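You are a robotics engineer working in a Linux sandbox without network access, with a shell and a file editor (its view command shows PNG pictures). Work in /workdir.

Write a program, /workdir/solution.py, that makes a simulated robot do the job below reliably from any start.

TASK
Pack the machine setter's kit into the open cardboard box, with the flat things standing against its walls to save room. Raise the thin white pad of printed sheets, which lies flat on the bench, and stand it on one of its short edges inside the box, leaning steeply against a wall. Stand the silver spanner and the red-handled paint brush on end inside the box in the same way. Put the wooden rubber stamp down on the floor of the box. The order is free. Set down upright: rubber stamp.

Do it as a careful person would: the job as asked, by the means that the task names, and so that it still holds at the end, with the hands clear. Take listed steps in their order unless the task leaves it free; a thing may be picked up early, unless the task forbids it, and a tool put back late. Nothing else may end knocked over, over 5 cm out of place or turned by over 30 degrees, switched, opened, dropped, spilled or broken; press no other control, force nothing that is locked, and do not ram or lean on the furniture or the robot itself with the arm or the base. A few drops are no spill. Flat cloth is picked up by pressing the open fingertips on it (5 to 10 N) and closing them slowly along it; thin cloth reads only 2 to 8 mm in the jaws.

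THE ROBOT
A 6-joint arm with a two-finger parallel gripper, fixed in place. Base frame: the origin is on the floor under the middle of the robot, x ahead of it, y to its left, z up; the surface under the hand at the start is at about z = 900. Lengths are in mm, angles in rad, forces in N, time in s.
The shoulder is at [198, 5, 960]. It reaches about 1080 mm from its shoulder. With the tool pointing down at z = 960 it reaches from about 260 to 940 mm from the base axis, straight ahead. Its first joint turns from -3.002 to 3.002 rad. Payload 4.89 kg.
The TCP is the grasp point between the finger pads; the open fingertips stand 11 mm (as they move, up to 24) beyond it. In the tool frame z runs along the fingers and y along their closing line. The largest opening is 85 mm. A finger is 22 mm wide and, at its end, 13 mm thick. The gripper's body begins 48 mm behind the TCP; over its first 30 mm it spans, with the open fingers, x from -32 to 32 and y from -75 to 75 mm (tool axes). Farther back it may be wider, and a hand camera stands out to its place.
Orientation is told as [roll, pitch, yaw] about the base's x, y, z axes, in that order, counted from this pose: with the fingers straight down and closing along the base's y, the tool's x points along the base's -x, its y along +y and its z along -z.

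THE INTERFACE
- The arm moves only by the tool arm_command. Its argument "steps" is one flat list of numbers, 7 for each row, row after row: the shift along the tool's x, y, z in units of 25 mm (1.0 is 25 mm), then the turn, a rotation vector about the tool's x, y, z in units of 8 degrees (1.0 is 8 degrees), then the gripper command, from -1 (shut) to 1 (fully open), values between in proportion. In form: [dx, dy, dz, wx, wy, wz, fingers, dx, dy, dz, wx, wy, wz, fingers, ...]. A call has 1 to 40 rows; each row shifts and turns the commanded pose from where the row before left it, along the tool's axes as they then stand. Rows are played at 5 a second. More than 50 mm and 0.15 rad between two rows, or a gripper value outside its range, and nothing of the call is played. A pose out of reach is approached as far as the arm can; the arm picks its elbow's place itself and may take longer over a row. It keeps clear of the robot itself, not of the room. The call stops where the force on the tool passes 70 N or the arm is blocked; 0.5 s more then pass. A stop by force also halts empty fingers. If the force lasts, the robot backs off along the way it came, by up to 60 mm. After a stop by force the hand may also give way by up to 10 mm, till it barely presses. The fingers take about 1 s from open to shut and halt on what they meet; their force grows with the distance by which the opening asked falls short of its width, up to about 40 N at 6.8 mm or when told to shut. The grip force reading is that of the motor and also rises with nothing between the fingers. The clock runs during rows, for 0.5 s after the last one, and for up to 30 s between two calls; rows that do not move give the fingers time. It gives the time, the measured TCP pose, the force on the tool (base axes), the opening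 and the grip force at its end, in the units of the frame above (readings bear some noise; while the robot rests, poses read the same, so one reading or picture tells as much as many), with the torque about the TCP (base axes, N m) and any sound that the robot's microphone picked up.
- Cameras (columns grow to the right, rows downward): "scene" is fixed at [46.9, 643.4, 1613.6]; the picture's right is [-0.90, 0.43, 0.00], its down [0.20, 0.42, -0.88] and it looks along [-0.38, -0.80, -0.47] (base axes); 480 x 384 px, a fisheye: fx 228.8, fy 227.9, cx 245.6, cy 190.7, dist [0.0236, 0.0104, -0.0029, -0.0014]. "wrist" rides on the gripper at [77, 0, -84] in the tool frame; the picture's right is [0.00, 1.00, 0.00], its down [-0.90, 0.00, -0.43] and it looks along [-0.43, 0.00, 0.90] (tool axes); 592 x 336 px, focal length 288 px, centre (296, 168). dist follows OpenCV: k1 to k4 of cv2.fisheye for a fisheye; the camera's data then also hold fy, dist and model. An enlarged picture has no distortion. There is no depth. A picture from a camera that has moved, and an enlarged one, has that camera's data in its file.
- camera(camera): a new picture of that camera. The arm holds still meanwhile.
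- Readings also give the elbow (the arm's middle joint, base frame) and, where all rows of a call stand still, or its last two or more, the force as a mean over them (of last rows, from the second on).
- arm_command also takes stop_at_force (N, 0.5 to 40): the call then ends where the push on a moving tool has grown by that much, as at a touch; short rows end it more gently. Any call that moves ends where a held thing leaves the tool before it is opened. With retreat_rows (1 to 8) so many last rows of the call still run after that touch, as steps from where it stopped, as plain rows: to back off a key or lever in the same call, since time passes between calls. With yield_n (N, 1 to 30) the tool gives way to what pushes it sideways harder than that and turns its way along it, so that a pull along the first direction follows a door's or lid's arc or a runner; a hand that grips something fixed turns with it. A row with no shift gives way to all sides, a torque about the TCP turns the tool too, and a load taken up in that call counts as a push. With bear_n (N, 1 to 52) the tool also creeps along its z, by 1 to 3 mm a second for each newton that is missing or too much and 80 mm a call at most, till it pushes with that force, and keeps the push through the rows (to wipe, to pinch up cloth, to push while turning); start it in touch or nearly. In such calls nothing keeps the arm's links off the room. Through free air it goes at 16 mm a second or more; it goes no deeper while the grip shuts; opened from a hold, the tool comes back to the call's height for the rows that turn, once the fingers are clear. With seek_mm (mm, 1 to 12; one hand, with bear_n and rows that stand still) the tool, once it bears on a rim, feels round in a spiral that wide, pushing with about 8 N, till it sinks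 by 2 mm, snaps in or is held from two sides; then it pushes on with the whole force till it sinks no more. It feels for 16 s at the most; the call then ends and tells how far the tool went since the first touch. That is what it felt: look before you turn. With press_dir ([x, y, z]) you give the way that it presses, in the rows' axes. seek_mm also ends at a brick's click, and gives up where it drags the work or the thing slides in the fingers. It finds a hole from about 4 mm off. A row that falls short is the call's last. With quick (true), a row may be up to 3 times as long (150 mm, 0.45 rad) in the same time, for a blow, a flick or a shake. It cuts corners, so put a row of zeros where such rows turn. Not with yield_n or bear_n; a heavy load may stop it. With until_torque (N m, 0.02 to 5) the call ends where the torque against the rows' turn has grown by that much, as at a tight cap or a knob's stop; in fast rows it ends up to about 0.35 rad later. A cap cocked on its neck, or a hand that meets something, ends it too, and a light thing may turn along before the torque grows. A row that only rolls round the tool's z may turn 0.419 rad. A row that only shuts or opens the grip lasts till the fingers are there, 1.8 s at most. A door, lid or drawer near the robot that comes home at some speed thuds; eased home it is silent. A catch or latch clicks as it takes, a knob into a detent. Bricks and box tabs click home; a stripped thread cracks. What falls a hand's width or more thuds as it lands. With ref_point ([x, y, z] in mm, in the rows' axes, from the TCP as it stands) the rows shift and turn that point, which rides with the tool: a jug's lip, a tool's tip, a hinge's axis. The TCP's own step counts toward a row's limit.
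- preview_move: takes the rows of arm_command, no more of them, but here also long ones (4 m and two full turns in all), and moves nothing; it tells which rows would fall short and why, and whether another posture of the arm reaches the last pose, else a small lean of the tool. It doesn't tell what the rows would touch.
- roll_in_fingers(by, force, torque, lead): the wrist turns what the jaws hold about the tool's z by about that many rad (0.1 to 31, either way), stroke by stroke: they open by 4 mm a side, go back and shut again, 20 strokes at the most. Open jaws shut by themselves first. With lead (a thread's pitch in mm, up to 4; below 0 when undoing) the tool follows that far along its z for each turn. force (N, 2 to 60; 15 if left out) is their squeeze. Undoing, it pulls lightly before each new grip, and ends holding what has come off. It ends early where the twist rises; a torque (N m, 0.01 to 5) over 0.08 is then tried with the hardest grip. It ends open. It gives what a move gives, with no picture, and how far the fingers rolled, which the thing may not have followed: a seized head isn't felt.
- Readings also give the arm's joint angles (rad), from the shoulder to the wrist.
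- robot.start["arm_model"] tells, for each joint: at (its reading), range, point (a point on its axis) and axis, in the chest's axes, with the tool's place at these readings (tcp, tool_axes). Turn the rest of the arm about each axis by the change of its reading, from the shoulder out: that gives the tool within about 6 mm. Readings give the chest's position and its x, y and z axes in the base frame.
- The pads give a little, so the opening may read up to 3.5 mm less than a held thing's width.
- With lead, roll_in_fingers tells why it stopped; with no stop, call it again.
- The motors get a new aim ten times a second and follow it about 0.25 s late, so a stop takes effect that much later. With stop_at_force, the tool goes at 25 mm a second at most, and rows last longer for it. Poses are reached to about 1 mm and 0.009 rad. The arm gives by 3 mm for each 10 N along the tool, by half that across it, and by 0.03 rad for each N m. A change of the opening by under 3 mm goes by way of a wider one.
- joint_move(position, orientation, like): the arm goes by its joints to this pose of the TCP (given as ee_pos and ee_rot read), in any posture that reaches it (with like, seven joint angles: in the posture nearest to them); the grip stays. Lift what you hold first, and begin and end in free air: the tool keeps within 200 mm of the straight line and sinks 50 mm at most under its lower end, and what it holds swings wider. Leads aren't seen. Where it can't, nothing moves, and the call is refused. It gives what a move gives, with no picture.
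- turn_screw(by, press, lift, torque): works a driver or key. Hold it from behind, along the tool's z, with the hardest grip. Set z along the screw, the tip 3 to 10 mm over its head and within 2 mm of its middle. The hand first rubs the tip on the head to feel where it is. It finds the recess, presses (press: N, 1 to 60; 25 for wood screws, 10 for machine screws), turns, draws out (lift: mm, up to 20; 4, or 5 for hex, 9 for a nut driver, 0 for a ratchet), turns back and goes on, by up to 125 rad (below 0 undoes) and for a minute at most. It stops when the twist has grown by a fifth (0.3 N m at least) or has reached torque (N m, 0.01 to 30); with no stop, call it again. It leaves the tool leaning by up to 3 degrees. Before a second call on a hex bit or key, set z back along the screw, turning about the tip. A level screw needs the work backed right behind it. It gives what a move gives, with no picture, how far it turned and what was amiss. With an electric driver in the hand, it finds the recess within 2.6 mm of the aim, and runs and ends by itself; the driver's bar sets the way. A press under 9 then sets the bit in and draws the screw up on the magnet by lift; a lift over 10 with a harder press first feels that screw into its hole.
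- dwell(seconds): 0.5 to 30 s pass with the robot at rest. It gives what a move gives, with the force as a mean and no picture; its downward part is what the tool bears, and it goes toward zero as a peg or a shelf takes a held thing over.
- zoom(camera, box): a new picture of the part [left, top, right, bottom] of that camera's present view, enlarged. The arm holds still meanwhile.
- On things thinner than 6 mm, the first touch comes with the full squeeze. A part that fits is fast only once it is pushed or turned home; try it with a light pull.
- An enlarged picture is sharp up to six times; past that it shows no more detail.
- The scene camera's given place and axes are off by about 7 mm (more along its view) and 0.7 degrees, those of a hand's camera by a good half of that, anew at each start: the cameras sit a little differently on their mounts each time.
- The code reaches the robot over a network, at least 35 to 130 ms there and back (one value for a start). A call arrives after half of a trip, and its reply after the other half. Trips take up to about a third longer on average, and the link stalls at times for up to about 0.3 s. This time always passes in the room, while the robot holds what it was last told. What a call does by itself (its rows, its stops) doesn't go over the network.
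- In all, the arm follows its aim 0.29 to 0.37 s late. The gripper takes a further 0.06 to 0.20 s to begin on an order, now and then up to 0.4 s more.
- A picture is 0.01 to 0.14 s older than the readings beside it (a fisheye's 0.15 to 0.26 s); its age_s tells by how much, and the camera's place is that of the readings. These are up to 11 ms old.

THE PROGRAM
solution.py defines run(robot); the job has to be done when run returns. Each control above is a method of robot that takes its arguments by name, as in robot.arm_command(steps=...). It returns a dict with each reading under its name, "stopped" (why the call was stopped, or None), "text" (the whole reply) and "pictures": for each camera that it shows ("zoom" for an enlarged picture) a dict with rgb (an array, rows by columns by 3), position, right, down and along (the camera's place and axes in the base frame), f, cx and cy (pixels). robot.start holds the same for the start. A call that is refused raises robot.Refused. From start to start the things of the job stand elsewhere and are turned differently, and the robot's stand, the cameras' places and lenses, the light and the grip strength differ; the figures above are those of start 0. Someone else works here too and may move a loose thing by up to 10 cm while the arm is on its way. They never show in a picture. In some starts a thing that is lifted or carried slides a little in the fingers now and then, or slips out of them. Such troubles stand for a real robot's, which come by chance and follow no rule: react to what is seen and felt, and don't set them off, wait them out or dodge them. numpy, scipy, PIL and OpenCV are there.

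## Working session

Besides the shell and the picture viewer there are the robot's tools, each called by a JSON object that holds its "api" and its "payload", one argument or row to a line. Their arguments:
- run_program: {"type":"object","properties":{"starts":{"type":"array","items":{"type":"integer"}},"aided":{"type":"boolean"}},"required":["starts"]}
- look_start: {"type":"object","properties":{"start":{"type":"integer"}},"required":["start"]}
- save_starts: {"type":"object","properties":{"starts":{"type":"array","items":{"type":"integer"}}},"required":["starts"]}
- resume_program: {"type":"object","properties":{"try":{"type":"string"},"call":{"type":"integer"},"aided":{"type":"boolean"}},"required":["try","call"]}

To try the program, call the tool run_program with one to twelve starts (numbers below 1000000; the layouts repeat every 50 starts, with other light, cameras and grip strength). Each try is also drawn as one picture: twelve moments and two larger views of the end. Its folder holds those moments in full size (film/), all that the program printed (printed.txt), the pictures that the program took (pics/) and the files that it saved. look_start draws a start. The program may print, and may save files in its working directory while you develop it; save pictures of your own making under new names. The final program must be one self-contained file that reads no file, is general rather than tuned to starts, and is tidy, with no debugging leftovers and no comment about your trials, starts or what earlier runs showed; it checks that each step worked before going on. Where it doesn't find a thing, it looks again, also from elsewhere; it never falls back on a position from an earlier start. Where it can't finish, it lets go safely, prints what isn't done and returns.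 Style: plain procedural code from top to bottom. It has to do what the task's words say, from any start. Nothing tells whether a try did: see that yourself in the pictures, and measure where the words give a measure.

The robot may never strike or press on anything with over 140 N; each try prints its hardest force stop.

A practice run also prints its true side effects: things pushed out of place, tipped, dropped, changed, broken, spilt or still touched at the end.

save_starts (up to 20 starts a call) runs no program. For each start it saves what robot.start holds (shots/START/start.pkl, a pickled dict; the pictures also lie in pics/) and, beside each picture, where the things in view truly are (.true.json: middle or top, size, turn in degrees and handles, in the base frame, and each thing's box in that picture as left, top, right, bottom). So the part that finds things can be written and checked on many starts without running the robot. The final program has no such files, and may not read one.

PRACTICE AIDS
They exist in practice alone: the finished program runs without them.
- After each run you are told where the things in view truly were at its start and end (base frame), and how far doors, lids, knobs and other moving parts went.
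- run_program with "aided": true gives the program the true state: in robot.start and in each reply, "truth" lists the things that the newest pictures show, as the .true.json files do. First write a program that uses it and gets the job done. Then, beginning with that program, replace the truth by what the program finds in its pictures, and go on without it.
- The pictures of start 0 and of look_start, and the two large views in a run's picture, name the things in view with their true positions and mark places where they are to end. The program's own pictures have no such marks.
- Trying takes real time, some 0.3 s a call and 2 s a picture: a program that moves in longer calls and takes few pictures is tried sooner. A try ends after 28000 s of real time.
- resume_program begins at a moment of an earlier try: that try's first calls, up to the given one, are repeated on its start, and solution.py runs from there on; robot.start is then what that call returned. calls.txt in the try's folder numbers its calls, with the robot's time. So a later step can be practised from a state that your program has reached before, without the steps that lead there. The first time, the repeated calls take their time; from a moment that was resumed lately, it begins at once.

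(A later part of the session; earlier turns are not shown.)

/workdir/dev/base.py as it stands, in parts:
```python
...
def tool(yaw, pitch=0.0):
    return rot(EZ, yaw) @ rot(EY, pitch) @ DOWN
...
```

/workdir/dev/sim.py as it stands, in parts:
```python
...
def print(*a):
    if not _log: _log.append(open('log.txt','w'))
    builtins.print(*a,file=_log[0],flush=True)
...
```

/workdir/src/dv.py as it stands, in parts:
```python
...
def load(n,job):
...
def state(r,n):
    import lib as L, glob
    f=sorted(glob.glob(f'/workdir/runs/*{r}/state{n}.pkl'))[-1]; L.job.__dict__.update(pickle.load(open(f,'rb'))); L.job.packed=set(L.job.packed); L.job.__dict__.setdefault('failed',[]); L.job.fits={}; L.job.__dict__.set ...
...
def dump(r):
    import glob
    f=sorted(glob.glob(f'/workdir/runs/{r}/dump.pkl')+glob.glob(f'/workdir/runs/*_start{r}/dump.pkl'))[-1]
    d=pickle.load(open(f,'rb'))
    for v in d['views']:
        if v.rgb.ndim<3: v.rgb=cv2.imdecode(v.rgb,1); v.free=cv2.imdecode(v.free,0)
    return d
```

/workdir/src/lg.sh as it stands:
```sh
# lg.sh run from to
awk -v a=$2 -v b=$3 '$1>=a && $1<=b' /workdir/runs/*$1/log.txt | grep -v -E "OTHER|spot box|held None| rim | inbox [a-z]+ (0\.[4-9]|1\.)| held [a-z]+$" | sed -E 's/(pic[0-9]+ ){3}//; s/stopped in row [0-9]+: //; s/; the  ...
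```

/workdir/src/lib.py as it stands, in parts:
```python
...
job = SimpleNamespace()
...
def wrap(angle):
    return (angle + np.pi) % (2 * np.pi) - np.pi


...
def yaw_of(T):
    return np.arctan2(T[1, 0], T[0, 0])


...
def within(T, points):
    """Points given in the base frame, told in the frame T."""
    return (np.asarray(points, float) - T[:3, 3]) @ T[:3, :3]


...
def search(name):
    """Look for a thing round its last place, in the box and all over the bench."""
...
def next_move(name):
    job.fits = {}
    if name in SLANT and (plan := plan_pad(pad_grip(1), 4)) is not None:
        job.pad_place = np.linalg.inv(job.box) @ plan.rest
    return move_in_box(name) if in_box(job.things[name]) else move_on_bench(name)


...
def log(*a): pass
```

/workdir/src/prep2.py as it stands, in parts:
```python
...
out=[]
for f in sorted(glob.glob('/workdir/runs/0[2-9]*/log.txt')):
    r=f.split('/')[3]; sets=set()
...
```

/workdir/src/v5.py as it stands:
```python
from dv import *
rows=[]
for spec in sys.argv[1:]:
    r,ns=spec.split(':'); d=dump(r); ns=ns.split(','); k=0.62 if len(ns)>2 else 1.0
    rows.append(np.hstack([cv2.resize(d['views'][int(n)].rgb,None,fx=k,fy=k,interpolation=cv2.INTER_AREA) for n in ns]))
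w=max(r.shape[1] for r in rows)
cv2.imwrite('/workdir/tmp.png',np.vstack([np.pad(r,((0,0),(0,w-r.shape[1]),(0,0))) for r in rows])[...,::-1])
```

{"api": "run_program", "payload": {
  "starts": [145,146,147,148,149,150,151,152],
  "aided": true
}}

```text
start 145: the program ran to its end; ended at 555 s after 196 calls; force stops 0; side effects: stamp was dropped, not set down; picture: runs/034_start145/film.png
truly, at the start (base frame, mm): pad of moulding recipe sheets middle [574.0, -196.0, 903.0], turned -32.0 degrees; open cardboard box middle [391.0, -455.0, 1000.0], turned -138.0 degrees; spanner middle [891.0, -3.0, 904.0], turned -155.0 degrees; paint brush middle [758.0, -243.0, 908.0], turned 28.0 degrees; rubber stamp middle [221.0, -635.0, 939.0], turned -99.0 degrees; carton top [395.0, -455.0, 906.0], turned -138.0 degrees
truly, at the end (base frame, mm): open cardboard box middle [393.0, -453.0, 1000.0], turned -137.0 degrees; paint brush middle [718.0, -287.0, 926.0], turned 161.0 degrees; rubber stamp middle [245.0, -600.0, 939.0], turned -160.0 degrees; carton top [396.0, -454.0, 906.0], turned -137.0 degrees; cup lid middle [300.0, -731.0, 1004.0], turned -130.0 degrees; plastic cup middle [300.0, -731.0, 953.0], turned -130.0 degrees; plastic cup middle [229.0, -795.0, 953.0], turned -110.0 degrees; feed handwheel middle [402.0, -889.0, 1000.0], turned to -0.0 degrees (shut 0.0, open 360.0); green belt on key middle [539.0, -751.0, 952.0], slid to -0.0 (shut 0.0, open 3.0)
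truly, parts that move: tester ram slides from 0 (shut) to 58 (open) mm: 0 at the start, 0 to 0 on the way, 0 at the end; kitchen scale tare button slides from 0 (shut) to 2 (open) mm: -0 at the start, -0 to -0 on the way, -0 at the end; green test key slides from 0 (shut) to 3 (open) mm: -0 at the start, -0 to -0 on the way, -0 at the end; white back key slides from 0 (shut) to 3 (open) mm: -0 at the start, -0 to -0 on the way, -0 at the end; black forward key slides from 0 (shut) to 3 (open) mm: -0 at the start, -0 to -0 on the way, -0 at the end; yellow reset key slides from 0 (shut) to 3 (open) mm: -0 at the start, -0 to -0 on the way, -0 at the end; green belt on key slides from 0 (shut) to 3 (open) mm: -0 at the start, -0 to -0 on the way, -0 at the end; feed handwheel turns from 0 (shut) to 360 (open) degrees: -0 at the start, -0 to -0 on the way, -0 at the end
Not done: the stamp is not packed (no move got it there).
Not done: the brush is not packed (no move got it there).
Not done: the pad is not packed (no move got it there).
Not done: the spanner is not packed (no move got it there).
0 packed

start 146: the program ran to its end; ended at 408 s after 170 calls; force stops 0; side effects: stamp tipped; recipe pad on the floor; stamp was dropped, not set down; recipe pad was dropped, not set down; grease brush was dropped, not set down; picture: runs/034_start146/film.png
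truly, at the start (base frame, mm): pad of moulding recipe sheets middle [522.0, -257.0, 903.0], turned -91.0 degrees; open cardboard box middle [378.0, -560.0, 1000.0], turned 49.0 degrees; spanner middle [833.0, 176.0, 904.0], turned -163.0 degrees; paint brush middle [818.0, -108.0, 908.0], turned 121.0 degrees; rubber stamp middle [123.0, -820.0, 939.0], turned -111.0 degrees
truly, at the end (base frame, mm): pad of moulding recipe sheets middle [462.0, 45.0, 3.0], turned 134.0 degrees; open cardboard box middle [377.0, -560.0, 1000.0], turned 49.0 degrees; spanner middle [774.0, 68.0, 904.0], turned -112.0 degrees; paint brush middle [615.0, -498.0, 908.0], turned 163.0 degrees; kitchen scale tare button middle [933.0, -49.0, 919.0], slid to -0.0 (shut 0.0, open 2.0); top drawer middle [794.0, 37.0, 766.0], slid to 0.0 (shut 0.0, open 360.0); kitchen scale middle [1032.0, -71.0, 909.0], turned -135.0 degrees; blue air valve middle [945.0, -259.0, 947.0], turned to 0.0 degrees (shut 0.0, open 90.0); plastic cup middle [1174.0, 14.0, 996.0], turned -125.0 degrees; cup stack middle [1174.0, 14.0, 971.0], turned -125.0 degrees; tester ram middle [877.0, -368.0, 1164.0], slid to 0.0 (shut 0.0, open 58.0)
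truly, parts that move: tester ram slides from 0 (shut) to 58 (open) mm: 0 at the start, 0 to 0 on the way, 0 at the end; kitchen scale tare button slides from 0 (shut) to 2 (open) mm: -0 at the start, -0 to -0 on the way, -0 at the end; green test key slides from 0 (shut) to 3 (open) mm: -0 at the start, -0 to -0 on the way, -0 at the end; yellow reset key slides from 0 (shut) to 3 (open) mm: -0 at the start, -0 to -0 on the way, -0 at the end; feed handwheel turns from 0 (shut) to 360 (open) degrees: -0 at the start, -0 to -0 on the way, -0 at the end; red belt off key slides from 0 (shut) to 3 (open) mm: -0 at the start, -0 to -0 on the way, -0 at the end; green belt on key slides from 0 (shut) to 3 (open) mm: -0 at the start, -0 to -0 on the way, -0 at the end; blue find part key slides from 0 (shut) to 3 (open) mm: -0 at the start, -0 to -0 on the way, -0 at the end
Not done: the stamp is not packed (row 1 steps farther than a row can; nothing moved).
Not done: the brush is not packed (row 1 steps farther than a row can; nothing moved).
Not done: the pad is not packed (row 1 steps farther than a row can; nothing moved).
Not done: the spanner is not packed (row 1 steps farther than a row can; nothing moved).
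 160.5 setback pad the pad was not found call73
0 packed

start 147: the program ran to its end; ended at 374 s after 152 calls; force stops 0; side effects: stamp was dropped, not set down; recipe pad was dropped, not set down; picture: runs/034_start147/film.png
truly, at the start (base frame, mm): pad of moulding recipe sheets middle [584.0, -273.0, 903.0], turned -4.0 degrees; open cardboard box middle [409.0, -528.0, 1000.0], turned 48.0 degrees; spanner middle [848.0, 127.0, 904.0], turned 170.0 degrees; paint brush middle [881.0, -56.0, 908.0], turned 36.0 degrees; rubber stamp middle [213.0, -791.0, 939.0], turned -104.0 degrees; carton top [406.0, -527.0, 906.0], turned 48.0 degrees
truly, at the end (base frame, mm): pad of moulding recipe sheets middle [395.0, -547.0, 909.0], turned -139.0 degrees; open cardboard box middle [408.0, -530.0, 1000.0], turned 48.0 degrees; spanner middle [573.0, -239.0, 904.0], turned 26.0 degrees; paint brush middle [442.0, -481.0, 919.0], turned -76.0 degrees; rubber stamp middle [392.0, -526.0, 951.0], turned 51.0 degrees; carton top [405.0, -530.0, 906.0], turned 48.0 degrees; cup lid middle [359.0, -790.0, 1004.0], turned -130.0 degrees; yellow reset key middle [599.0, -691.0, 952.0], slid to -0.0 (shut 0.0, open 3.0); green belt on key middle [539.0, -751.0, 952.0], slid to -0.0 (shut 0.0, open 3.0); blue find part key middle [634.0, -655.0, 952.0], slid to -0.0 (shut 0.0, open 3.0); plastic cup middle [359.0, -790.0, 953.0], turned -130.0 degrees; red belt off key middle [504.0, -786.0, 952.0], slid to -0.0 (shut 0.0, open 3.0); black forward key middle [670.0, -620.0, 952.0], slid to -0.0 (shut 0.0, open 3.0); white back key middle [705.0, -585.0, 952.0], slid to -0.0 (shut 0.0, open 3.0); plastic cup middle [713.0, -472.0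, 953.0], turned -150.0 degrees; red main switch middle [658.0, -735.0, 957.0], turned to 0.0 degrees (shut -90.0, open 0.0)
truly, parts that move: tester ram slides from 0 (shut) to 58 (open) mm: 0 at the start, 0 to 0 on the way, 0 at the end; kitchen scale tare button slides from 0 (shut) to 2 (open) mm: -0 at the start, -0 to -0 on the way, -0 at the end; green test key slides from 0 (shut) to 3 (open) mm: -0 at the start, -0 to -0 on the way, -0 at the end; white back key slides from 0 (shut) to 3 (open) mm: -0 at the start, -0 to -0 on the way, -0 at the end; black forward key slides from 0 (shut) to 3 (open) mm: -0 at the start, -0 to -0 on the way, -0 at the end; yellow reset key slides from 0 (shut) to 3 (open) mm: -0 at the start, -0 to -0 on the way, -0 at the end; green belt on key slides from 0 (shut) to 3 (open) mm: -0 at the start, -0 to -0 on the way, -0 at the end; feed handwheel turns from 0 (shut) to 360 (open) degrees: -0 at the start, -0 to -0 on the way, -0 at the end
Not done: the stamp is not packed (no move got it there).
Not done: the brush is not packed (no move got it there).
Not done: the pad is not packed (no move got it there).
Not done: the spanner is not packed (no move got it there).
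0 packed

start 148: the program ran to its end; ended at 548 s after 189 calls; force stops 0; side effects: none; picture: runs/034_start148/film.png
truly, at the start (base frame, mm): pad of moulding recipe sheets middle [595.0, -127.0, 903.0], turned -111.0 degrees; open cardboard box middle [429.0, -475.0, 1000.0], turned -44.0 degrees; spanner middle [991.0, 259.0, 904.0], turned 136.0 degrees; paint brush middle [752.0, -233.0, 908.0], turned -147.0 degrees; carton top [429.0, -472.0, 906.0], turned -44.0 degrees
truly, at the end (base frame, mm): pad of moulding recipe sheets middle [601.0, -224.0, 903.0], turned 136.0 degrees; open cardboard box middle [428.0, -475.0, 1000.0], turned -44.0 degrees; spanner middle [984.0, 203.0, 904.0], turned 100.0 degrees; paint brush middle [586.0, -367.0, 909.0], turned 93.0 degrees; plastic cup middle [688.0, -422.0, 953.0], turned -150.0 degrees; cracked cup middle [805.0, -426.0, 953.0], turned -130.0 degrees; tester ram middle [983.0, -332.0, 1164.0], slid to 0.0 (shut 0.0, open 58.0); green test key middle [870.0, -304.0, 947.0], slid to -0.0 (shut 0.0, open 3.0)
truly, parts that move: tester ram slides from 0 (shut) to 58 (open) mm: 0 at the start, 0 to 0 on the way, 0 at the end; green test key slides from 0 (shut) to 3 (open) mm: -0 at the start, -0 to -0 on the way, -0 at the end; black forward key slides from 0 (shut) to 3 (open) mm: -0 at the start, -0 to -0 on the way, -0 at the end; feed handwheel turns from 0 (shut) to 360 (open) degrees: -0 at the start, -0 to -0 on the way, -0 at the end; green belt on key slides from 0 (shut) to 3 (open) mm: -0 at the start, -0 to -0 on the way, -0 at the end; red belt off key slides from 0 (shut) to 3 (open) mm: -0 at the start, -0 to -0 on the way, -0 at the end; top drawer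 slides from 0 (shut) to 360 (open) mm: 0 at the start, 0 to 0 on the way, 0 at the end; middle drawer slides from 0 (shut) to 360 (open) mm: 0 at the start, 0 to 0 on the way, 0 at the end
Not done: the stamp is not packed (no move got it there).
Not done: the brush is not packed (no move got it there).
Not done: the pad is not packed (no move got it there).
Not done: the spanner is not packed (no move got it there).
 232.2 setback stamp there is no free way for the arm call86
0 packed

start 149: the program ran to its end; ended at 388 s after 150 calls; force stops 0; side effects: stamp tipped; stamp was dropped, not set down; picture: runs/034_start149/film.png
truly, at the start (base frame, mm): pad of moulding recipe sheets middle [605.0, -60.0, 903.0], turned 113.0 degrees; open cardboard box middle [375.0, -386.0, 1000.0], turned 36.0 degrees; spanner middle [797.0, 209.0, 904.0], turned -122.0 degrees; paint brush middle [851.0, 38.0, 908.0], turned 40.0 degrees; rubber stamp middle [320.0, -738.0, 939.0], turned -119.0 degrees; carton top [371.0, -385.0, 906.0], turned 36.0 degrees
truly, at the end (base frame, mm): pad of moulding recipe sheets middle [514.0, -173.0, 903.0], turned 59.0 degrees; open cardboard box middle [374.0, -386.0, 1000.0], turned 36.0 degrees; spanner middle [253.0, -416.0, 977.0], turned -40.0 degrees; paint brush middle [416.0, -448.0, 1015.0], turned 123.0 degrees; rubber stamp middle [337.0, -480.0, 922.0], turned -148.0 degrees; carton top [370.0, -385.0, 906.0], turned 36.0 degrees; cup lid middle [276.0, -637.0, 1004.0], turned -130.0 degrees; plastic cup middle [276.0, -637.0, 953.0], turned -130.0 degrees; green belt on key middle [539.0, -680.0, 952.0], slid to -0.0 (shut 0.0, open 3.0); plastic cup middle [630.0, -319.0,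 953.0], turned -150.0 degrees; red belt off key middle [503.0, -716.0, 952.0], slid to -0.0 (shut 0.0, open 3.0); red emergency stop button middle [566.0, -757.0, 968.0], slid to 0.0 (shut 0.0, open 6.0); feed handwheel middle [402.0, -818.0, 1000.0], turned to -0.0 degrees (shut 0.0, open 360.0); plastic cup middle [206.0, -701.0, 953.0], turned -110.0 degrees; cracked cup middle [747.0, -322.0, 953.0], turned -130.0 degrees
truly, parts that move: tester ram slides from 0 (shut) to 58 (open) mm: 0 at the start, 0 to 0 on the way, 0 at the end; kitchen scale tare button slides from 0 (shut) to 2 (open) mm: -0 at the start, -0 to -0 on the way, -0 at the end; green test key slides from 0 (shut) to 3 (open) mm: -0 at the start, -0 to -0 on the way, -0 at the end; blue air valve turns from 0 (shut) to 90 (open) degrees: 0 at the start, 0 to 0 on the way, 0 at the end; feed handwheel turns from 0 (shut) to 360 (open) degrees: -0 at the start, -0 to -0 on the way, -0 at the end; red belt off key slides from 0 (shut) to 3 (open) mm: -0 at the start, -0 to -0 on the way, -0 at the end; green belt on key slides from 0 (shut) to 3 (open) mm: -0 at the start, -0 to -0 on the way, -0 at the end; white back key slides from 0 (shut) to 3 (open) mm: -0 at the start, -0 to -0 on the way, -0 at the end
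Not done: the stamp is not packed (no move got it there).
Not done: the brush is not packed (no move got it there).
Not done: the pad is not packed (no move got it there).
Not done: the spanner is not packed (no move got it there).
0 packed

start 150: the program ran to its end; ended at 436 s after 171 calls; force stops 0; side effects: stamp tipped; stamp was dropped, not set down; picture: runs/034_start150/film.png
truly, at the start (base frame, mm): pad of moulding recipe sheets middle [565.0, -149.0, 903.0], turned -154.0 degrees; open cardboard box middle [399.0, -501.0, 1000.0], turned 125.0 degrees; spanner middle [899.0, 125.0, 904.0], turned 126.0 degrees; paint brush middle [703.0, -59.0, 908.0], turned 128.0 degrees; rubber stamp middle [202.0, -706.0, 939.0], turned -163.0 degrees; carton top [398.0, -504.0, 906.0], turned 125.0 degrees
truly, at the end (base frame, mm): pad of moulding recipe sheets middle [392.0, -492.0, 909.0], turned -55.0 degrees; open cardboard box middle [400.0, -501.0, 1000.0], turned 125.0 degrees; spanner middle [442.0, -500.0, 915.0], turned -57.0 degrees; paint brush middle [466.0, -461.0, 1015.0], turned -150.0 degrees; rubber stamp middle [159.0, -584.0, 916.0], turned -138.0 degrees; carton top [399.0, -505.0, 906.0], turned 125.0 degrees; cup lid middle [351.0, -782.0, 1004.0], turned -130.0 degrees; plastic cup middle [351.0, -782.0, 953.0], turned -130.0 degrees; plastic cup middle [280.0, -846.0, 953.0], turned -110.0 degrees; feed handwheel middle [402.0, -889.0, 1000.0], turned to -0.0 degrees (shut 0.0, open 360.0)
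truly, parts that move: tester ram slides from 0 (shut) to 58 (open) mm: 0 at the start, 0 to 0 on the way, 0 at the end; kitchen scale tare button slides from 0 (shut) to 2 (open) mm: -0 at the start, -0 to -0 on the way, -0 at the end; green test key slides from 0 (shut) to 3 (open) mm: -0 at the start, -0 to -0 on the way, -0 at the end; white back key slides from 0 (shut) to 3 (open) mm: -0 at the start, -0 to -0 on the way, -0 at the end; black forward key slides from 0 (shut) to 3 (open) mm: -0 at the start, -0 to -0 on the way, -0 at the end; yellow reset key slides from 0 (shut) to 3 (open) mm: -0 at the start, -0 to -0 on the way, -0 at the end; green belt on key slides from 0 (shut) to 3 (open) mm: -0 at the start, -0 to -0 on the way, -0 at the end; feed handwheel turns from 0 (shut) to 360 (open) degrees: -0 at the start, -0 to -0 on the way, -0 at the end
Not done: the stamp is not packed (no move got it there).
Not done: the brush is not packed (no move got it there).
Not done: the pad is not packed (no move got it there).
Not done: the spanner is not packed (no move got it there).
0 packed

start 151: the program ran to its end; ended at 386 s after 144 calls; force stops 1, the hardest at 85 N; side effects: cup tipped; cup tipped; stamp tipped; cup was pushed out of place; cup was pushed out of place; stamp was dropped, not set down; picture: runs/034_start151/film.png
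truly, at the start (base frame, mm): pad of moulding recipe sheets middle [509.0, 265.0, 903.0], turned -11.0 degrees; open cardboard box middle [617.0, -19.0, 1000.0], turned 160.0 degrees; spanner middle [449.0, 602.0, 904.0], turned -45.0 degrees; paint brush middle [593.0, 541.0, 908.0], turned -104.0 degrees; rubber stamp middle [543.0, -596.0, 939.0], turned -71.0 degrees
truly, at the end (base frame, mm): pad of moulding recipe sheets middle [509.0, 265.0, 903.0], turned -10.0 degrees; open cardboard box middle [617.0, -19.0, 1000.0], turned 160.0 degrees; spanner middle [576.0, 310.0, 917.0], turned -150.0 degrees; paint brush middle [463.0, 358.0, 911.0], turned -29.0 degrees; plastic cup middle [692.0, 220.0, 953.0], turned -105.0 degrees; cracked cup middle [777.0, 300.0, 953.0], turned -85.0 degrees; tester ram middle [880.0, 460.0, 1164.0], slid to 0.0 (shut 0.0, open 58.0); green test key middle [780.0, 400.0, 947.0], slid to -0.0 (shut 0.0, open 3.0); white back key middle [862.0, 135.0, 952.0], slid to -0.0 (shut 0.0, open 3.0); cup lid middle [907.0, 270.0, 904.0], turned -90.0 degrees
truly, parts that move: tester ram slides from 0 (shut) to 58 (open) mm: 0 at the start, 0 to 0 on the way, 0 at the end; green test key slides from 0 (shut) to 3 (open) mm: -0 at the start, -0 to -0 on the way, -0 at the end; kitchen scale tare button slides from 0 (shut) to 2 (open) mm: -0 at the start, -0 to -0 on the way, -0 at the end; feed handwheel turns from 0 (shut) to 360 (open) degrees: -0 at the start, -0 to -0 on the way, -0 at the end; blue air valve turns from 0 (shut) to 90 (open) degrees: 0 at the start, 0 to 0 on the way, 0 at the end; top drawer slides from 0 (shut) to 360 (open) mm: 0 at the start, 0 to 0 on the way, 0 at the end; middle drawer slides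 from 0 (shut) to 360 (open) mm: 0 at the start, 0 to 0 on the way, 0 at the end; blue find part key slides from 0 (shut) to 3 (open) mm: -0 at the start, -0 to -0 on the way, -0 at the end
Not done: the stamp is not packed (no move got it there).
Not done: the brush is not packed (no move got it there).
Not done: the pad is not packed (no move got it there).
Not done: the spanner is not packed (no move got it there).
 319.0 setback pad the arm was stopped: stopped in row 10: the force on the tool passed its limit at 85 N (the readings are from after the stop); the commanded pose is now the measured one call115
0 packed

start 152: the program ran to its end; ended at 369 s after 153 calls; force stops 0; side effects: stamp tipped; cup was pushed out of place; stamp was dropped, not set down; recipe pad was dropped, not set down; picture: runs/034_start152/film.png
truly, at the start (base frame, mm): pad of moulding recipe sheets middle [432.0, 195.0, 903.0], turned 62.0 degrees; open cardboard box middle [542.0, -59.0, 1000.0], turned -165.0 degrees; spanner middle [424.0, 726.0, 904.0], turned 62.0 degrees; paint brush middle [630.0, 607.0, 908.0], turned 10.0 degrees; rubber stamp middle [528.0, -596.0, 939.0], turned -150.0 degrees
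truly, at the end (base frame, mm): pad of moulding recipe sheets middle [551.0, 272.0, 903.0], turned -138.0 degrees; open cardboard box middle [544.0, -63.0, 1000.0], turned -166.0 degrees; spanner middle [652.0, 143.0, 904.0], turned 158.0 degrees; paint brush middle [565.0, 77.0, 1009.0], turned 105.0 degrees; plastic cup middle [685.0, 178.0, 953.0], turned -105.0 degrees; cracked cup middle [770.0, 258.0, 953.0], turned -85.0 degrees; tester ram middle [830.0, 460.0, 1164.0], slid to 0.0 (shut 0.0, open 58.0); green test key middle [730.0, 400.0, 947.0], slid to -0.0 (shut 0.0, open 3.0); white back key middle [812.0, 135.0, 952.0], slid to -0.0 (shut 0.0, open 3.0); cup lid middle [900.0, 228.0, 904.0], turned -90.0 degrees
truly, parts that move: blue find part key slides from 0 (shut) to 3 (open) mm: -0 at the start, -0 to -0 on the way, -0 at the end; black forward key slides from 0 (shut) to 3 (open) mm: -0 at the start, -0 to -0 on the way, -0 at the end; yellow reset key slides from 0 (shut) to 3 (open) mm: -0 at the start, -0 to -0 on the way, -0 at the end; green belt on key slides from 0 (shut) to 3 (open) mm: -0 at the start, -0 to -0 on the way, -0 at the end; tester ram slides from 0 (shut) to 58 (open) mm: 0 at the start, 0 to 0 on the way, 0 at the end; kitchen scale tare button slides from 0 (shut) to 2 (open) mm: -0 at the start, -0 to -0 on the way, -0 at the end; green test key slides from 0 (shut) to 3 (open) mm: -0 at the start, -0 to -0 on the way, -0 at the end; blue air valve turns from 0 (shut) to 90 (open) degrees: 0 at the start, 0 to 0 on the way, 0 at the end
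Not done: the stamp is not packed (no move got it there).
Not done: the brush is not packed (no move got it there).
Not done: the pad is not packed (no move got it there).
Not done: the spanner is not packed (no move got it there).
0 packed
```

```bash
cd /workdir/src; grep -H -E "DROP|landed|left the tool.*held [a-z]+ " ../runs/034*/log.txt | grep -v "held None" | sed -E 's#../runs/034_start##; s#/log.txt##; s/stopped in row [0-9]+: //; s/; the commanded.*one//' | cut -c1-110; python prep2.py | tail -n +52
```

```text
145: 148.7 DROP brush 0.65 call56
145: 197.1 landed brush [ 345.2 -100.6   29. ] 10 True
145: 330.1 DROP pad 0.92 call113
145: 372.9 landed pad [216.3 -10.2  74. ] 90 True
145: 458.7 DROP spanner 1.05 call157
145: 488.4 landed spanner [127.8  -0.3 135. ] 90 True
145: 508.9 DROP stamp 0.66 call178
145: 544.0 landed stamp [-209.9   -3.8   39. ] 0 True
146: 229.0 DROP brush 0.88 call99
146: 267.1 landed brush [-205.4  140.8    8. ] 0 True
146: 294.1 DROP stamp 0.70 call124
146: 320.7 landed stamp [184.4   3.4  16. ] 89 True
146: 395.3 DROP spanner 0.80 call168
146: 407.7 call169 STOP the held thing left the tool [] rows 32 p [799.5, 15.9, 1027.2] w 0.0 held spanner sin
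147: 132.3 DROP spanner 0.68 call55
147: 166.3 landed spanner [-221.6  -32.2    7. ] 2 True
147: 241.0 DROP pad 1.03 call91
147: 261.0 landed pad [20.7  5.9  9. ] 0 True
147: 289.0 DROP stamp 1.01 call113
147: 310.5 landed stamp [-2.3 -2.4 51. ] 0 True
147: 344.1 DROP brush 1.14 call138
147: 373.5 landed brush [-60.3  -4.5  19. ] 176 True
148: 399.2 DROP pad 0.82 call126
148: 440.6 landed pad [ 14.8 297.3  14. ] 7 True
148: 511.6 DROP brush 0.75 call171
148: 541.8 landed brush [ 38.4 184.2   9. ] 175 True
149: 168.0 DROP spanner 1.08 call55
149: 190.0 landed spanner [-113.5   49.5   79. ] 86 True
149: 207.3 DROP stamp 0.74 call76
149: 235.8 landed stamp [-82.1 -55.7  22. ] 89 True
149: 287.7 DROP pad 0.99 call107
149: 323.6 landed pad [239.2  90.4   3. ] 180 True
149: 366.6 DROP brush 1.09 call136
149: 387.4 landed brush [ -0.9 -76.6 115. ] 80 True
150: 206.0 DROP pad 1.12 call68
150: 228.2 landed pad [-15.1   2.8   9. ] 0 True
150: 262.6 DROP brush 1.02 call93
150: 282.2 landed brush [  1.4  81.6 115. ] 82 True
150: 344.8 DROP spanner 0.98 call132
150: 378.4 landed spanner [19.9 39.3 15. ] 179 True
150: 398.5 DROP stamp 0.84 call153
150: 430.1 landed stamp [ -74.4 -242.2   16. ] 89 True
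151: 175.1 DROP brush 0.74 call70
151: 212.9 landed brush [-161.2  243.9  116. ] 90 True
151: 242.5 DROP stamp 0.64 call95
151: 271.5 landed stamp [ 141.6 -320.6   16. ] 89 True
151: 342.7 DROP spanner 0.67 call126
151: 378.3 landed spanner [-150.8  299.3   17. ] 8 True
152:  94.5 DROP stamp 0.72 call41
152: 122.7 landed stamp [ -59.8 -195.6   16. ] 89 True
152: 162.7 DROP spanner 0.77 call70
152: 199.5 landed spanner [155.3 171.4   4. ] 1 True
152: 236.3 DROP brush 0.87 call99
152: 269.9 landed brush [ 52.9 132.7 109. ] 80 True
152: 331.7 DROP pad 0.86 call135
152: 361.4 landed pad [ 84.9 326.5   3. ] 180 True
51 034_start145 19 {}
52 034_start145 43 {'spanner': (90, 1035)}
53 034_start146 29 {}
54 034_start147 19 {}
55 034_start147 29 {'pad': (0, 909)}
56 034_start147 35 {'pad': (0, 909), 'stamp': (0, 951)}
57 034_start147 42 {'pad': (0, 909), 'brush': (176, 919), 'stamp': (0, 951)}
58 034_start148 38 {}
59 034_start149 18 {'spanner': (86, 979)}
60 034_start149 24 {'spanner': (81, 977), 'stamp': (89, 922)}
61 034_start149 41 {'spanner': (81, 977), 'brush': (80, 1015), 'stamp': (89, 922)}
62 034_start150 23 {'pad': (0, 909)}
63 034_start150 30 {'pad': (0, 909), 'brush': (82, 1015)}
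64 034_start150 38 {'pad': (0, 909), 'spanner': (179, 915), 'brush': (82, 1015)}
65 034_start151 24 {}
66 034_start152 19 {}
```

```bash
cd /workdir/src; cat > t34.py <<'E'
from dv import *
import lib as L, glob, re
for f in sorted(glob.glob('/workdir/runs/0[1-9]*/log.txt')):
    r=f.split('/')[3]
    if r<'017': continue
    ls=open(f).read().splitlines()
    for i,l in enumerate(ls):
        m=re.search(r'left the tool.*rows (\d+) p \[(.*?)\] w \S+ held (stamp|brush|pad|spanner) since (\S+)',l)
        if not m: continue
        st=sorted(glob.glob(f'/workdir/runs/{r}/state*.pkl'))
        if not st: continue
        j=pickle.load(open(st[0],'rb')); p=np.array(eval(m[2]))
        nx=next((x for x in ls[i:] if f'MOVED {m[3]}' in x),''); q=re.search(r'-> \[(.*?)\] \S+ tilt (\S+)',nx)
        e=(L.within(j['box'],np.array(q[1].split(),float)).round().astype(int).tolist(),q[2]) if q else None
        print(r[:3],r[9:],m[3],'since',m[4],'rows',m[1],'tcp/box',L.within(j['box'],p).round().astype(int).tolist(),'depth',round(L.within(j['bench'],p)[0]),'->',e)
E
python t34.py; sh lg.sh 034_start146 60 165 140
```

```text
021 2 brush since 5.4 rows 40 tcp/box [120, 533, 129] depth 196 -> ([162, 496, 8], '179')
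021 2 brush since 30.3 rows 5 tcp/box [103, 0, 233] depth 315 -> ([102, 1, 114], '103')
021 2 spanner since 3.6 rows 5 tcp/box [84, 795, 95] depth 96 -> ([101, 782, 4], '179')
021 2 pad since 10.8 rows 32 tcp/box [54, 270, 404] depth 200 -> ([96, 205, 3], '0')
022 108 stamp since 3.6 rows 5 tcp/box [-276, -391, 128] depth 64 -> ([-78, -41, 22], '89')
022 108 stamp since 12.7 rows 17 tcp/box [-14, -5, 256] depth 192 -> ([-78, -41, 22], '89')
022 108 spanner since 3.6 rows 5 tcp/box [251, 767, 96] depth 200 -> ([218, 806, 4], '1')
022 108 spanner since 70.7 rows 40 tcp/box [82, 4, 304] depth 280 -> ([35, -1, 10], '179')
022 108 pad since 10.6 rows 38 tcp/box [17, 272, 252] depth 134 -> ([-8, 344, 3], '180')
022 109 stamp since 20.5 rows 13 tcp/box [-17, 13, 279] depth 235 -> ([17, 66, 28], '108')
022 118 stamp since 14.9 rows 18 tcp/box [1, -50, 428] depth 198 -> ([-72, -48, 22], '89')
023 129 stamp since 19.6 rows 40 tcp/box [1, -1, 235] depth 228 -> ([15, 62, 22], '89')
023 129 brush since 3.4 rows 5 tcp/box [97, 563, 62] depth 198 -> ([88, 501, 8], '0')
023 129 brush since 20.9 rows 26 tcp/box [94, 0, 269] depth 320 -> ([113, -7, 115], '82')
023 129 spanner since 7.6 rows 40 tcp/box [67, 493, 172] depth 184 -> ([97, 566, 4], '1')
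027 100 stamp since 9.1 rows 28 tcp/box [24, -200, 291] depth 198 -> ([101, -483, 16], '89')
028 105 stamp since 4.3 rows 18 tcp/box [-10, -44, 162] depth 135 -> ([3, -9, 45], '0')
028 105 brush since 1.4 rows 4 tcp/box [-37, 24, 45] depth 93 -> ([-1, 11, 14], '179')
028 105 brush since 1.5 rows 4 tcp/box [-29, 24, 46] depth 101 -> ([8, 12, 14], '179')
028 105 brush since 2.4 rows 4 tcp/box [100, 363, 41] depth 151 -> ([26, 368, 8], '179')
028 105 pad since 18.5 rows 27 tcp/box [173, 312, 336] depth 234 -> ([234, 380, 3], '0')
028 107 brush since 3.8 rows 5 tcp/box [-130, 650, 96] depth 108 -> ([-127, 574, 8], '0')
028 107 brush since 7.6 rows 28 tcp/box [-53, 489, 205] depth 188 -> ([-85, 500, 8], '0')
028 107 brush since 4.2 rows 5 tcp/box [-84, 581, 95] depth 156 -> ([-87, 502, 8], '0')
028 107 spanner since 2.5 rows 4 tcp/box [-53, -288, 42] depth 196 -> ([-100, -268, 4], '1')
028 107 spanner since 7.1 rows 33 tcp/box [-54, -315, 136] depth 195 -> ([-100, -268, 4], '1')
028 107 pad since 20.2 rows 40 tcp/box [-35, -72, 272] depth 212 -> ([-31, -72, 78], '106')
029 111 stamp since 19.9 rows 40 tcp/box [29, 57, 187] depth 281 -> ([17, 1, 22], '89')
029 111 stamp since 17.0 rows 40 tcp/box [32, 57, 206] depth 281 -> ([98, 122, 28], '108')
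029 111 brush since 21.6 rows 9 tcp/box [-44, 79, 386] depth 292 -> ([8, 90, 32], '12')
029 111 spanner since 2.2 rows 4 tcp/box [-637, -38, 40] depth 92 -> None
029 111 pad since 10.7 rows 34 tcp/box [-127, -9, 382] depth 193 -> ([-234, 10, 3], '180')
029 120 brush since 9.0 rows 20 tcp/box [144, 494, 102] depth 214 -> ([161, 523, 8], '0')
029 132 brush since 6.3 rows 40 tcp/box [-130, 432, 136] depth 122 -> ([-63, 454, 8], '0')
029 133 spanner since 8.0 rows 12 tcp/box [131, 791, 130] depth 147 -> ([120, 793, 4], '1')
029 134 brush since 7.3 rows 34 tcp/box [33, 474, 215] depth 235 -> ([-16, 554, 15], '9')
029 134 pad since 11.5 rows 36 tcp/box [39, 192, 382] depth 214 -> ([-119, 243, 3], '0')
029 134 pad since 10.9 rows 33 tcp/box [-8, 353, 325] depth 183 -> ([14, 391, 3], '0')
029 135 brush since 9.5 rows 20 tcp/box [646, 20, 53] depth 184 -> ([619, -2, 8], '0')
029 135 pad since 20.5 rows 25 tcp/box [512, 75, 211] depth 124 -> ([517, 2, 3], '0')
029 136 pad since 10.5 rows 39 tcp/box [-41, 358, 195] depth 217 -> ([-30, 388, 3], '0')
033 134 stamp since 3.8 rows 5 tcp/box [91, -493, 130] depth 197 -> ([35, -464, 16], '89')
033 134 brush since 2.4 rows 4 tcp/box [-52, 299, 41] depth 131 -> ([-1, -73, 114], '77')
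033 134 brush since 2.1 rows 4 tcp/box [-55, 301, 41] depth 128 -> ([-1, -73, 114], '77')
033 135 spanner since 16.8 rows 40 tcp/box [280, 61, 365] depth 130 -> ([110, 429, -756], '179')
033 135 stamp since 23.4 rows 40 tcp/box [-2, -2, 185] depth 183 -> ([-4, -20, 45], '0')
033 137 pad since 18.0 rows 31 tcp/box [332, 79, 374] depth 111 -> ([262, 9, 3], '180')
033 138 stamp since 19.2 rows 7 tcp/box [-5, 6, 291] depth 186 -> ([60, -27, 28], '108')
033 138 brush since 2.3 rows 4 tcp/box [-464, -58, 41] depth 122 -> ([-483, 16, 8], '0')
033 138 brush since 3.9 rows 5 tcp/box [-466, -61, 93] depth 120 -> ([-483, 16, 8], '0')
033 141 pad since 22.0 rows 40 tcp/box [-58, 401, 134] depth 128 -> ([-36, 365, 3], '0')
033 141 spanner since 8.2 rows 8 tcp/box [12, 809, 130] depth 147 -> ([6, 828, 4], '1')
033 141 spanner since 18.7 rows 40 tcp/box [-3, 49, 363] depth 226 -> ([17, 165, 4], '179')
033 141 stamp since 22.4 rows 40 tcp/box [-2, -3, 127] depth 233 -> ([-7, -2, 45], '0')
034 146 spanner since 15.6 rows 32 tcp/box [-715, -57, 127] depth 175 -> None
 63 move pad slide call26
 74 spot pad 0.94 [523.1 -256.9 903.0 y-90.9] err [-0.1 1.1] 0.1 tilt 0 pic13
 82 touch -0.22
 91 MOVED pad [ 522. -257. 903.] -91.00 -> [462. 45. 3.] 134.00 tilt 180 pic14
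 91 spot pad 0.16 [578.4 -39.1 903.0 y-134.5] err [-141.4 -25.3] 91.5 tilt 180 pic14
 94 spot pad 0.18 [488.0 26.6 903.0 y44.1] err [-31.3 -6. ] -89.9 tilt 180 pic15
 130 spot pad 0.32 [150.1 -1062.2 903.0 y133.6] err [-579.8 993.5] -0.4 tilt 180 pic27
 148 spot pad 0.35 [-30.6 -923.0 903.0 y136.9] err [-354.2 1026.8] 2.9 tilt 180 pic28
 160 deep pad 0.29 [491.5 -491.9 993.2 y-140.7] pic32 err [-406.7 351.8] 85.3 tilt 180 my 90 dz 990 pic32
 160 setback pad the pad was not found call73
```

```bash
cd /workdir/src; sed -n 1,40p ../runs/034_start146/log.txt | cut -c1-150 | grep -v OTHER | head -30; sed -n 26,38p ../runs/034_start146/calls.txt; python - <<'E'
from dv import *
from lib import *
state('034_start146',26)
k,p=next_move('pad')
b=lambda w:(*within(job.bench,w[:3,3])[:2].round().tolist(),round(np.degrees(wrap(yaw_of(w)-yaw_of(job.bench)))))
print(k,p.gap,[b(w) for w in p.way],p.press.round(2)); print(job.bench.round(3),job.bench_ends)
E
python v5.py 034_start146:13,14
```

```text
  29.2 spot box 0.52 [376.4 -558.6 1100.0 y-130.8] err [ 1.9 -1.5] 0.2 tilt None pic11
  29.2 spot stamp 0.86 [122.7 -822.2 939.0 y64.1] err [2.1 0.5] -4.9 tilt 0 pic11
  29.2 spot spanner 0.73 [834.6 177.5 904.5 y-161.6] err [-2. -1.] 1.4 tilt 1 pic11
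  29.2 spot brush 0.85 [816.8 -107.3 908.5 y121.6] err [1.3 0.7] 0.6 tilt 0 pic11
  29.2 spot pad 0.95 [523.2 -257.1 903.0 y-91.6] err [0.1 1.2] -0.6 tilt 0 pic11
  63.6 spot box 0.88 [374.7 -561.5 1100.0 y-130.9] err [-1.5 -2.2] 0.1 tilt None pic12
  63.6 move pad slide call26
  74.9 spot pad 0.94 [523.1 -256.9 903.0 y-90.9] err [-0.1  1.1] 0.1 tilt 0 pic13
  82.0 touch -0.22
  91.4 MOVED pad [ 522. -257.  903.] -91.00 -> [462.  45.   3.] 134.00 tilt 180 pic14
  91.4 spot pad 0.16 [578.4 -39.1 903.0 y-134.5] err [-141.4  -25.3] 91.5 tilt 180 pic14
  94.6 spot pad 0.18 [488.0 26.6 903.0 y44.1] err [-31.3  -6. ] -89.9 tilt 180 pic15
 130.7 spot pad 0.32 [150.1 -1062.2 903.0 y133.6] err [-579.8  993.5] -0.4 tilt 180 pic27
 148.2 spot pad 0.35 [-30.6 -923.0 903.0 y136.9] err [-354.2 1026.8] 2.9 tilt 180 pic28
 160.5 deep pad 0.29 [491.5 -491.9 993.2 y-140.7] pic29 pic30 pic31 pic32 err [-406.7  351.8] 85.3 tilt 180 my 90 dz 990 pic32
 160.5 setback pad the pad was not found call73
 172.2 move brush shift call74
 179.9 spot brush 0.87 [816.7 -110.7 908.5 y121.0] err [-1.7  2.5] -0.0 tilt 0 pic33
 187.4 touch 0.24
 192.3 shut 51.00 49.00
 192.3 held brush
 211.8 move brush take call89
 215.0 MOVED brush [ 818. -108.  908.] 121.00 -> [727. -20. 908.] 135.00 tilt 0 pic34
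 215.0 spot brush 0.92 [724.8 -17.7 908.5 y134.6] err [ 3.2 -0.1] -0.4 tilt 0 pic34
 221.9 touch 0.11
 225.9 shut 29.80 26.98
 225.9 held brush
 229.0 grip 0.69 [ 5.5  1.6 -1.6  1. ] 16.71 pic35 inhand [47.6 -1.  55.7] model [50.5 -0.4 57.3] tilt 0 model 0
 229.0 DROP brush 0.88 call99
 245.1 call100 SLIP brush [47.6 -1.  55.7] -> [41.6 -0.6 59.7] w 29.1 tilt 68 since 19.2 z 1297.8
26 63.7 s camera
27 74.9 s arm_command
28 74.9 s camera
29 76.6 s arm_command
30 80.1 s arm_command
31 82.0 s arm_command
32 83.5 s arm_command
33 88.1 s arm_command
34 89.0 s arm_command
35 91.4 s arm_command
36 91.5 s camera
37 94.6 s arm_command
38 94.7 s camera
slide 72.0 [(172.0, 188.0, -47), (26.0, 324.0, 0)] [[ 1.   -0.    0.    0.  ]
 [ 0.   -1.    0.    0.  ]
 [ 0.    0.   -1.   18.44]
 [ 0.    0.    0.    1.  ]]
[[ 7.07000e-01  7.07000e-01  0.00000e+00  2.68725e+02]
 [-7.07000e-01  7.07000e-01  0.00000e+00 -2.68467e+02]
 [ 0.00000e+00  0.00000e+00  1.00000e+00  9.00000e+02]
 [ 0.00000e+00  0.00000e+00  0.00000e+00  1.00000e+00]] [-670.99366019  891.86049749]
```

View /workdir/tmp.png

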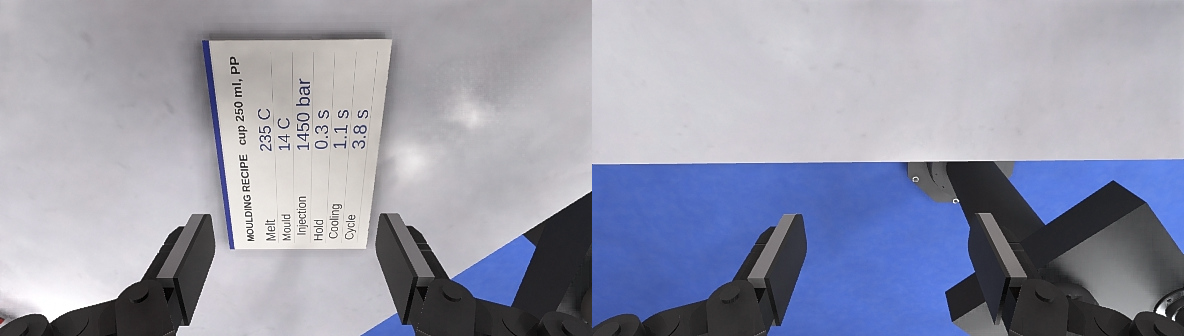

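```bash
cd /workdir/src; ls ../runs/034_start146/film ../runs/034_start146/pics | head -40; python - <<'E'
from dv import *
from lib import *
d=dump('034_start146'); j=d['job']
for n in (13,14): print(within(j['bench'],d['views'][n].tool[:3,3]).round(1), np.degrees(yaw_of(d['views'][n].tool)))
E
grep -h -A1 -B3 "MOVED pad" ../runs/0[23]*/log.txt | grep -E "MOVED pad.*903.\].*903.\]" | wc -l
```

```text
../runs/034_start146/film:
00_0s.png
01_18s.png
02_64s.png
03_88s.png
04_114s.png
05_148s.png
06_172s.png
07_207s.png
08_260s.png
09_319s.png
10_365s.png
11_408s.png

../runs/034_start146/pics:
000_scene.json
000_scene.png
000_wrist.json
000_wrist.png
003_wrist.json
003_wrist.png
005_wrist.json
005_wrist.png
007_wrist.json
007_wrist.png
010_wrist.json
010_wrist.png
012_wrist.json
012_wrist.png
014_wrist.json
014_wrist.png
017_wrist.json
017_wrist.png
019_wrist.json
019_wrist.png
021_wrist.json
021_wrist.png
024_wrist.json
024_wrist.png
026_wrist.json
[171.9 188.2  93.6] -91.42072487277473
[ 26.3 321.3 141.8] -44.95384768766497
97
```

View /workdir/runs/034_start146/film.png

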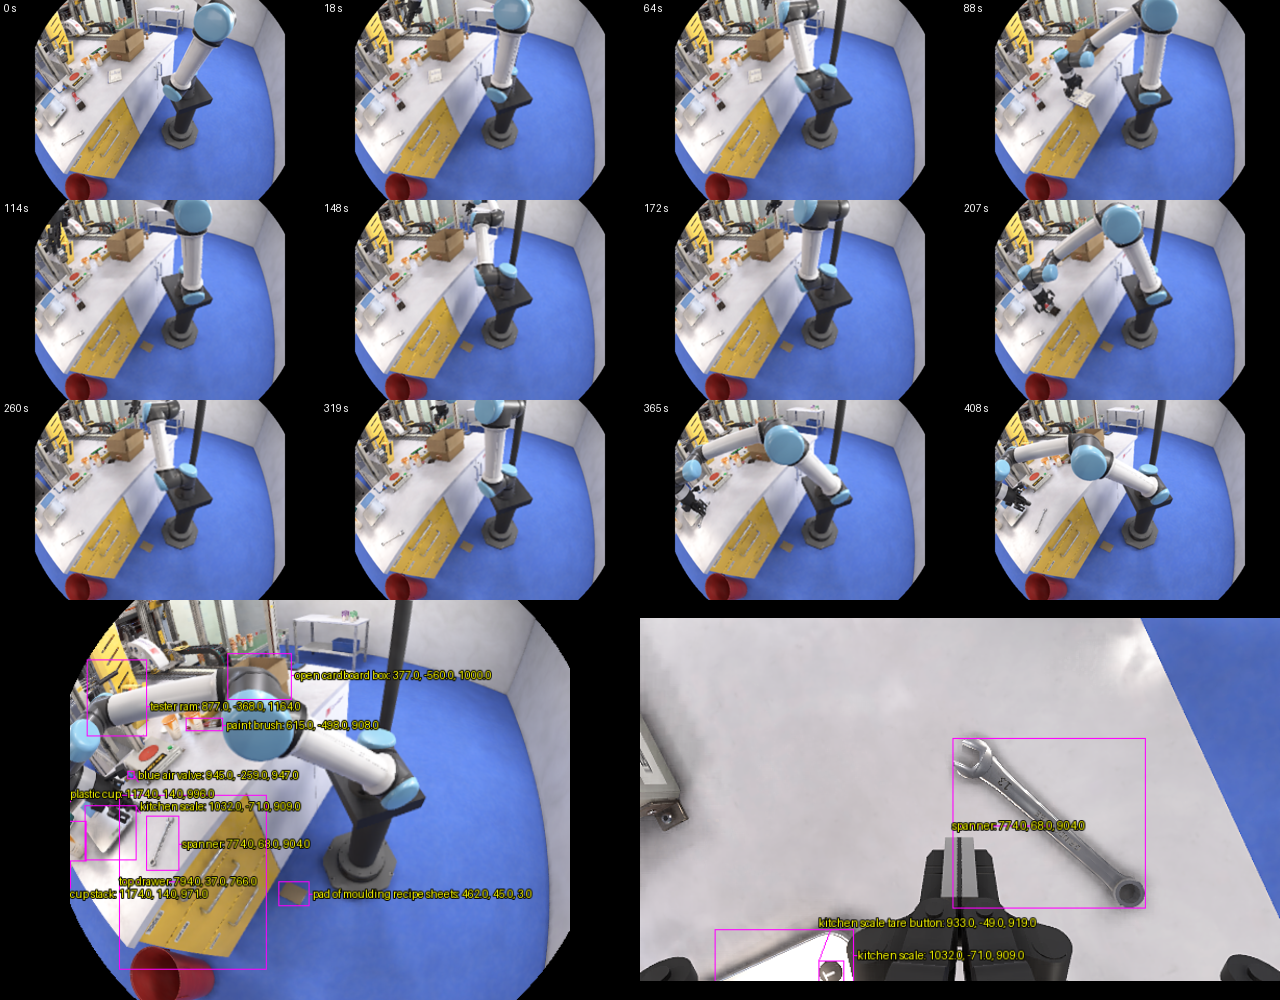

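```bash
cd /workdir/src; python - <<'E'
import cv2,numpy as np
a=cv2.imread('/workdir/runs/034_start146/film/03_88s.png'); b=cv2.imread('/workdir/runs/034_start146/film/02_64s.png'); print(a.shape)
cv2.imwrite('/workdir/tmp.png',np.hstack([cv2.resize(x[100:260,110:290],None,fx=3.5,fy=3.5,interpolation=cv2.INTER_CUBIC) for x in (b,a)]))
E
python - <<'E'
# slide results: depth of the pad after each slide vs. tool
from dv import *
import lib as L, glob, re
for f in sorted(glob.glob('/workdir/runs/0[23]*/log.txt')):
    r=f.split('/')[3]; ls=open(f).read().splitlines()
    st=sorted(glob.glob(f'/workdir/runs/{r}/state*.pkl'))
    if not st: continue
    j=pickle.load(open(st[0],'rb')); o=[]
    for i,l in enumerate(ls):
        if 'move pad slide' in l:
            for k,x in enumerate(ls[i+1:i+9]):
                if ' move ' in x: break
                if ' touch ' in x:
                    q=re.search(r'MOVED pad.*-> \[(.*?)\] (\S+)',' '.join(y for y in ls[i+k+2:i+k+4] if 'MOVED pad' in y))
                    if q: o.append(round(L.within(j['bench'],np.array(q[1].split(),float))[0]))
    print(r[:3]+'_'+r[9:],o,end='; ')
E
```

```text
(400, 640, 3)
021_10 [28]; 021_2 [27, 25]; 022_101 [25]; 022_108 [28]; 022_109 [32]; 022_112 [32]; 022_113 [63, 29]; 022_114 [25]; 022_115 [34]; 022_116 [28, 28]; 022_117 [25]; 022_118 [28]; 023_119 [24]; 023_121 [27]; 023_124 [27]; 023_125 [26]; 023_126 [26]; 023_129 [29]; 023_130 [27]; 023_131 [27]; 027_100 [24]; 027_102 [29]; 027_103 [30]; 027_104 [30]; 027_105 [24]; 028_105 [30, 27]; 028_106 [25]; 028_107 [25]; 029_110 [28]; 029_111 [31]; 029_120 [28]; 029_122 [28]; 029_123 [25]; 029_127 [27]; 029_128 [26]; 029_132 [30]; 029_133 [26]; 029_134 [25, 26, 26, 29]; 029_135 [29, 27]; 029_136 [27, 30]; 033_111 [29]; 033_123 [25]; 033_134 [27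]; 033_135 [27]; 033_137 [27, 28]; 033_138 [21]; 033_139 [28]; 033_140 [26, 25]; 033_141 [59, 29, 28]; 033_142 [204, 97, 26]; 033_143 [222, 23]; 033_144 [28]; 034_145 [27, 30]; 034_146 [-85]; 034_147 [30]; 034_148 [30, 28]; 034_149 [22]; 034_150 [26, 25]; 034_151 []; 034_152 [30]; 
```

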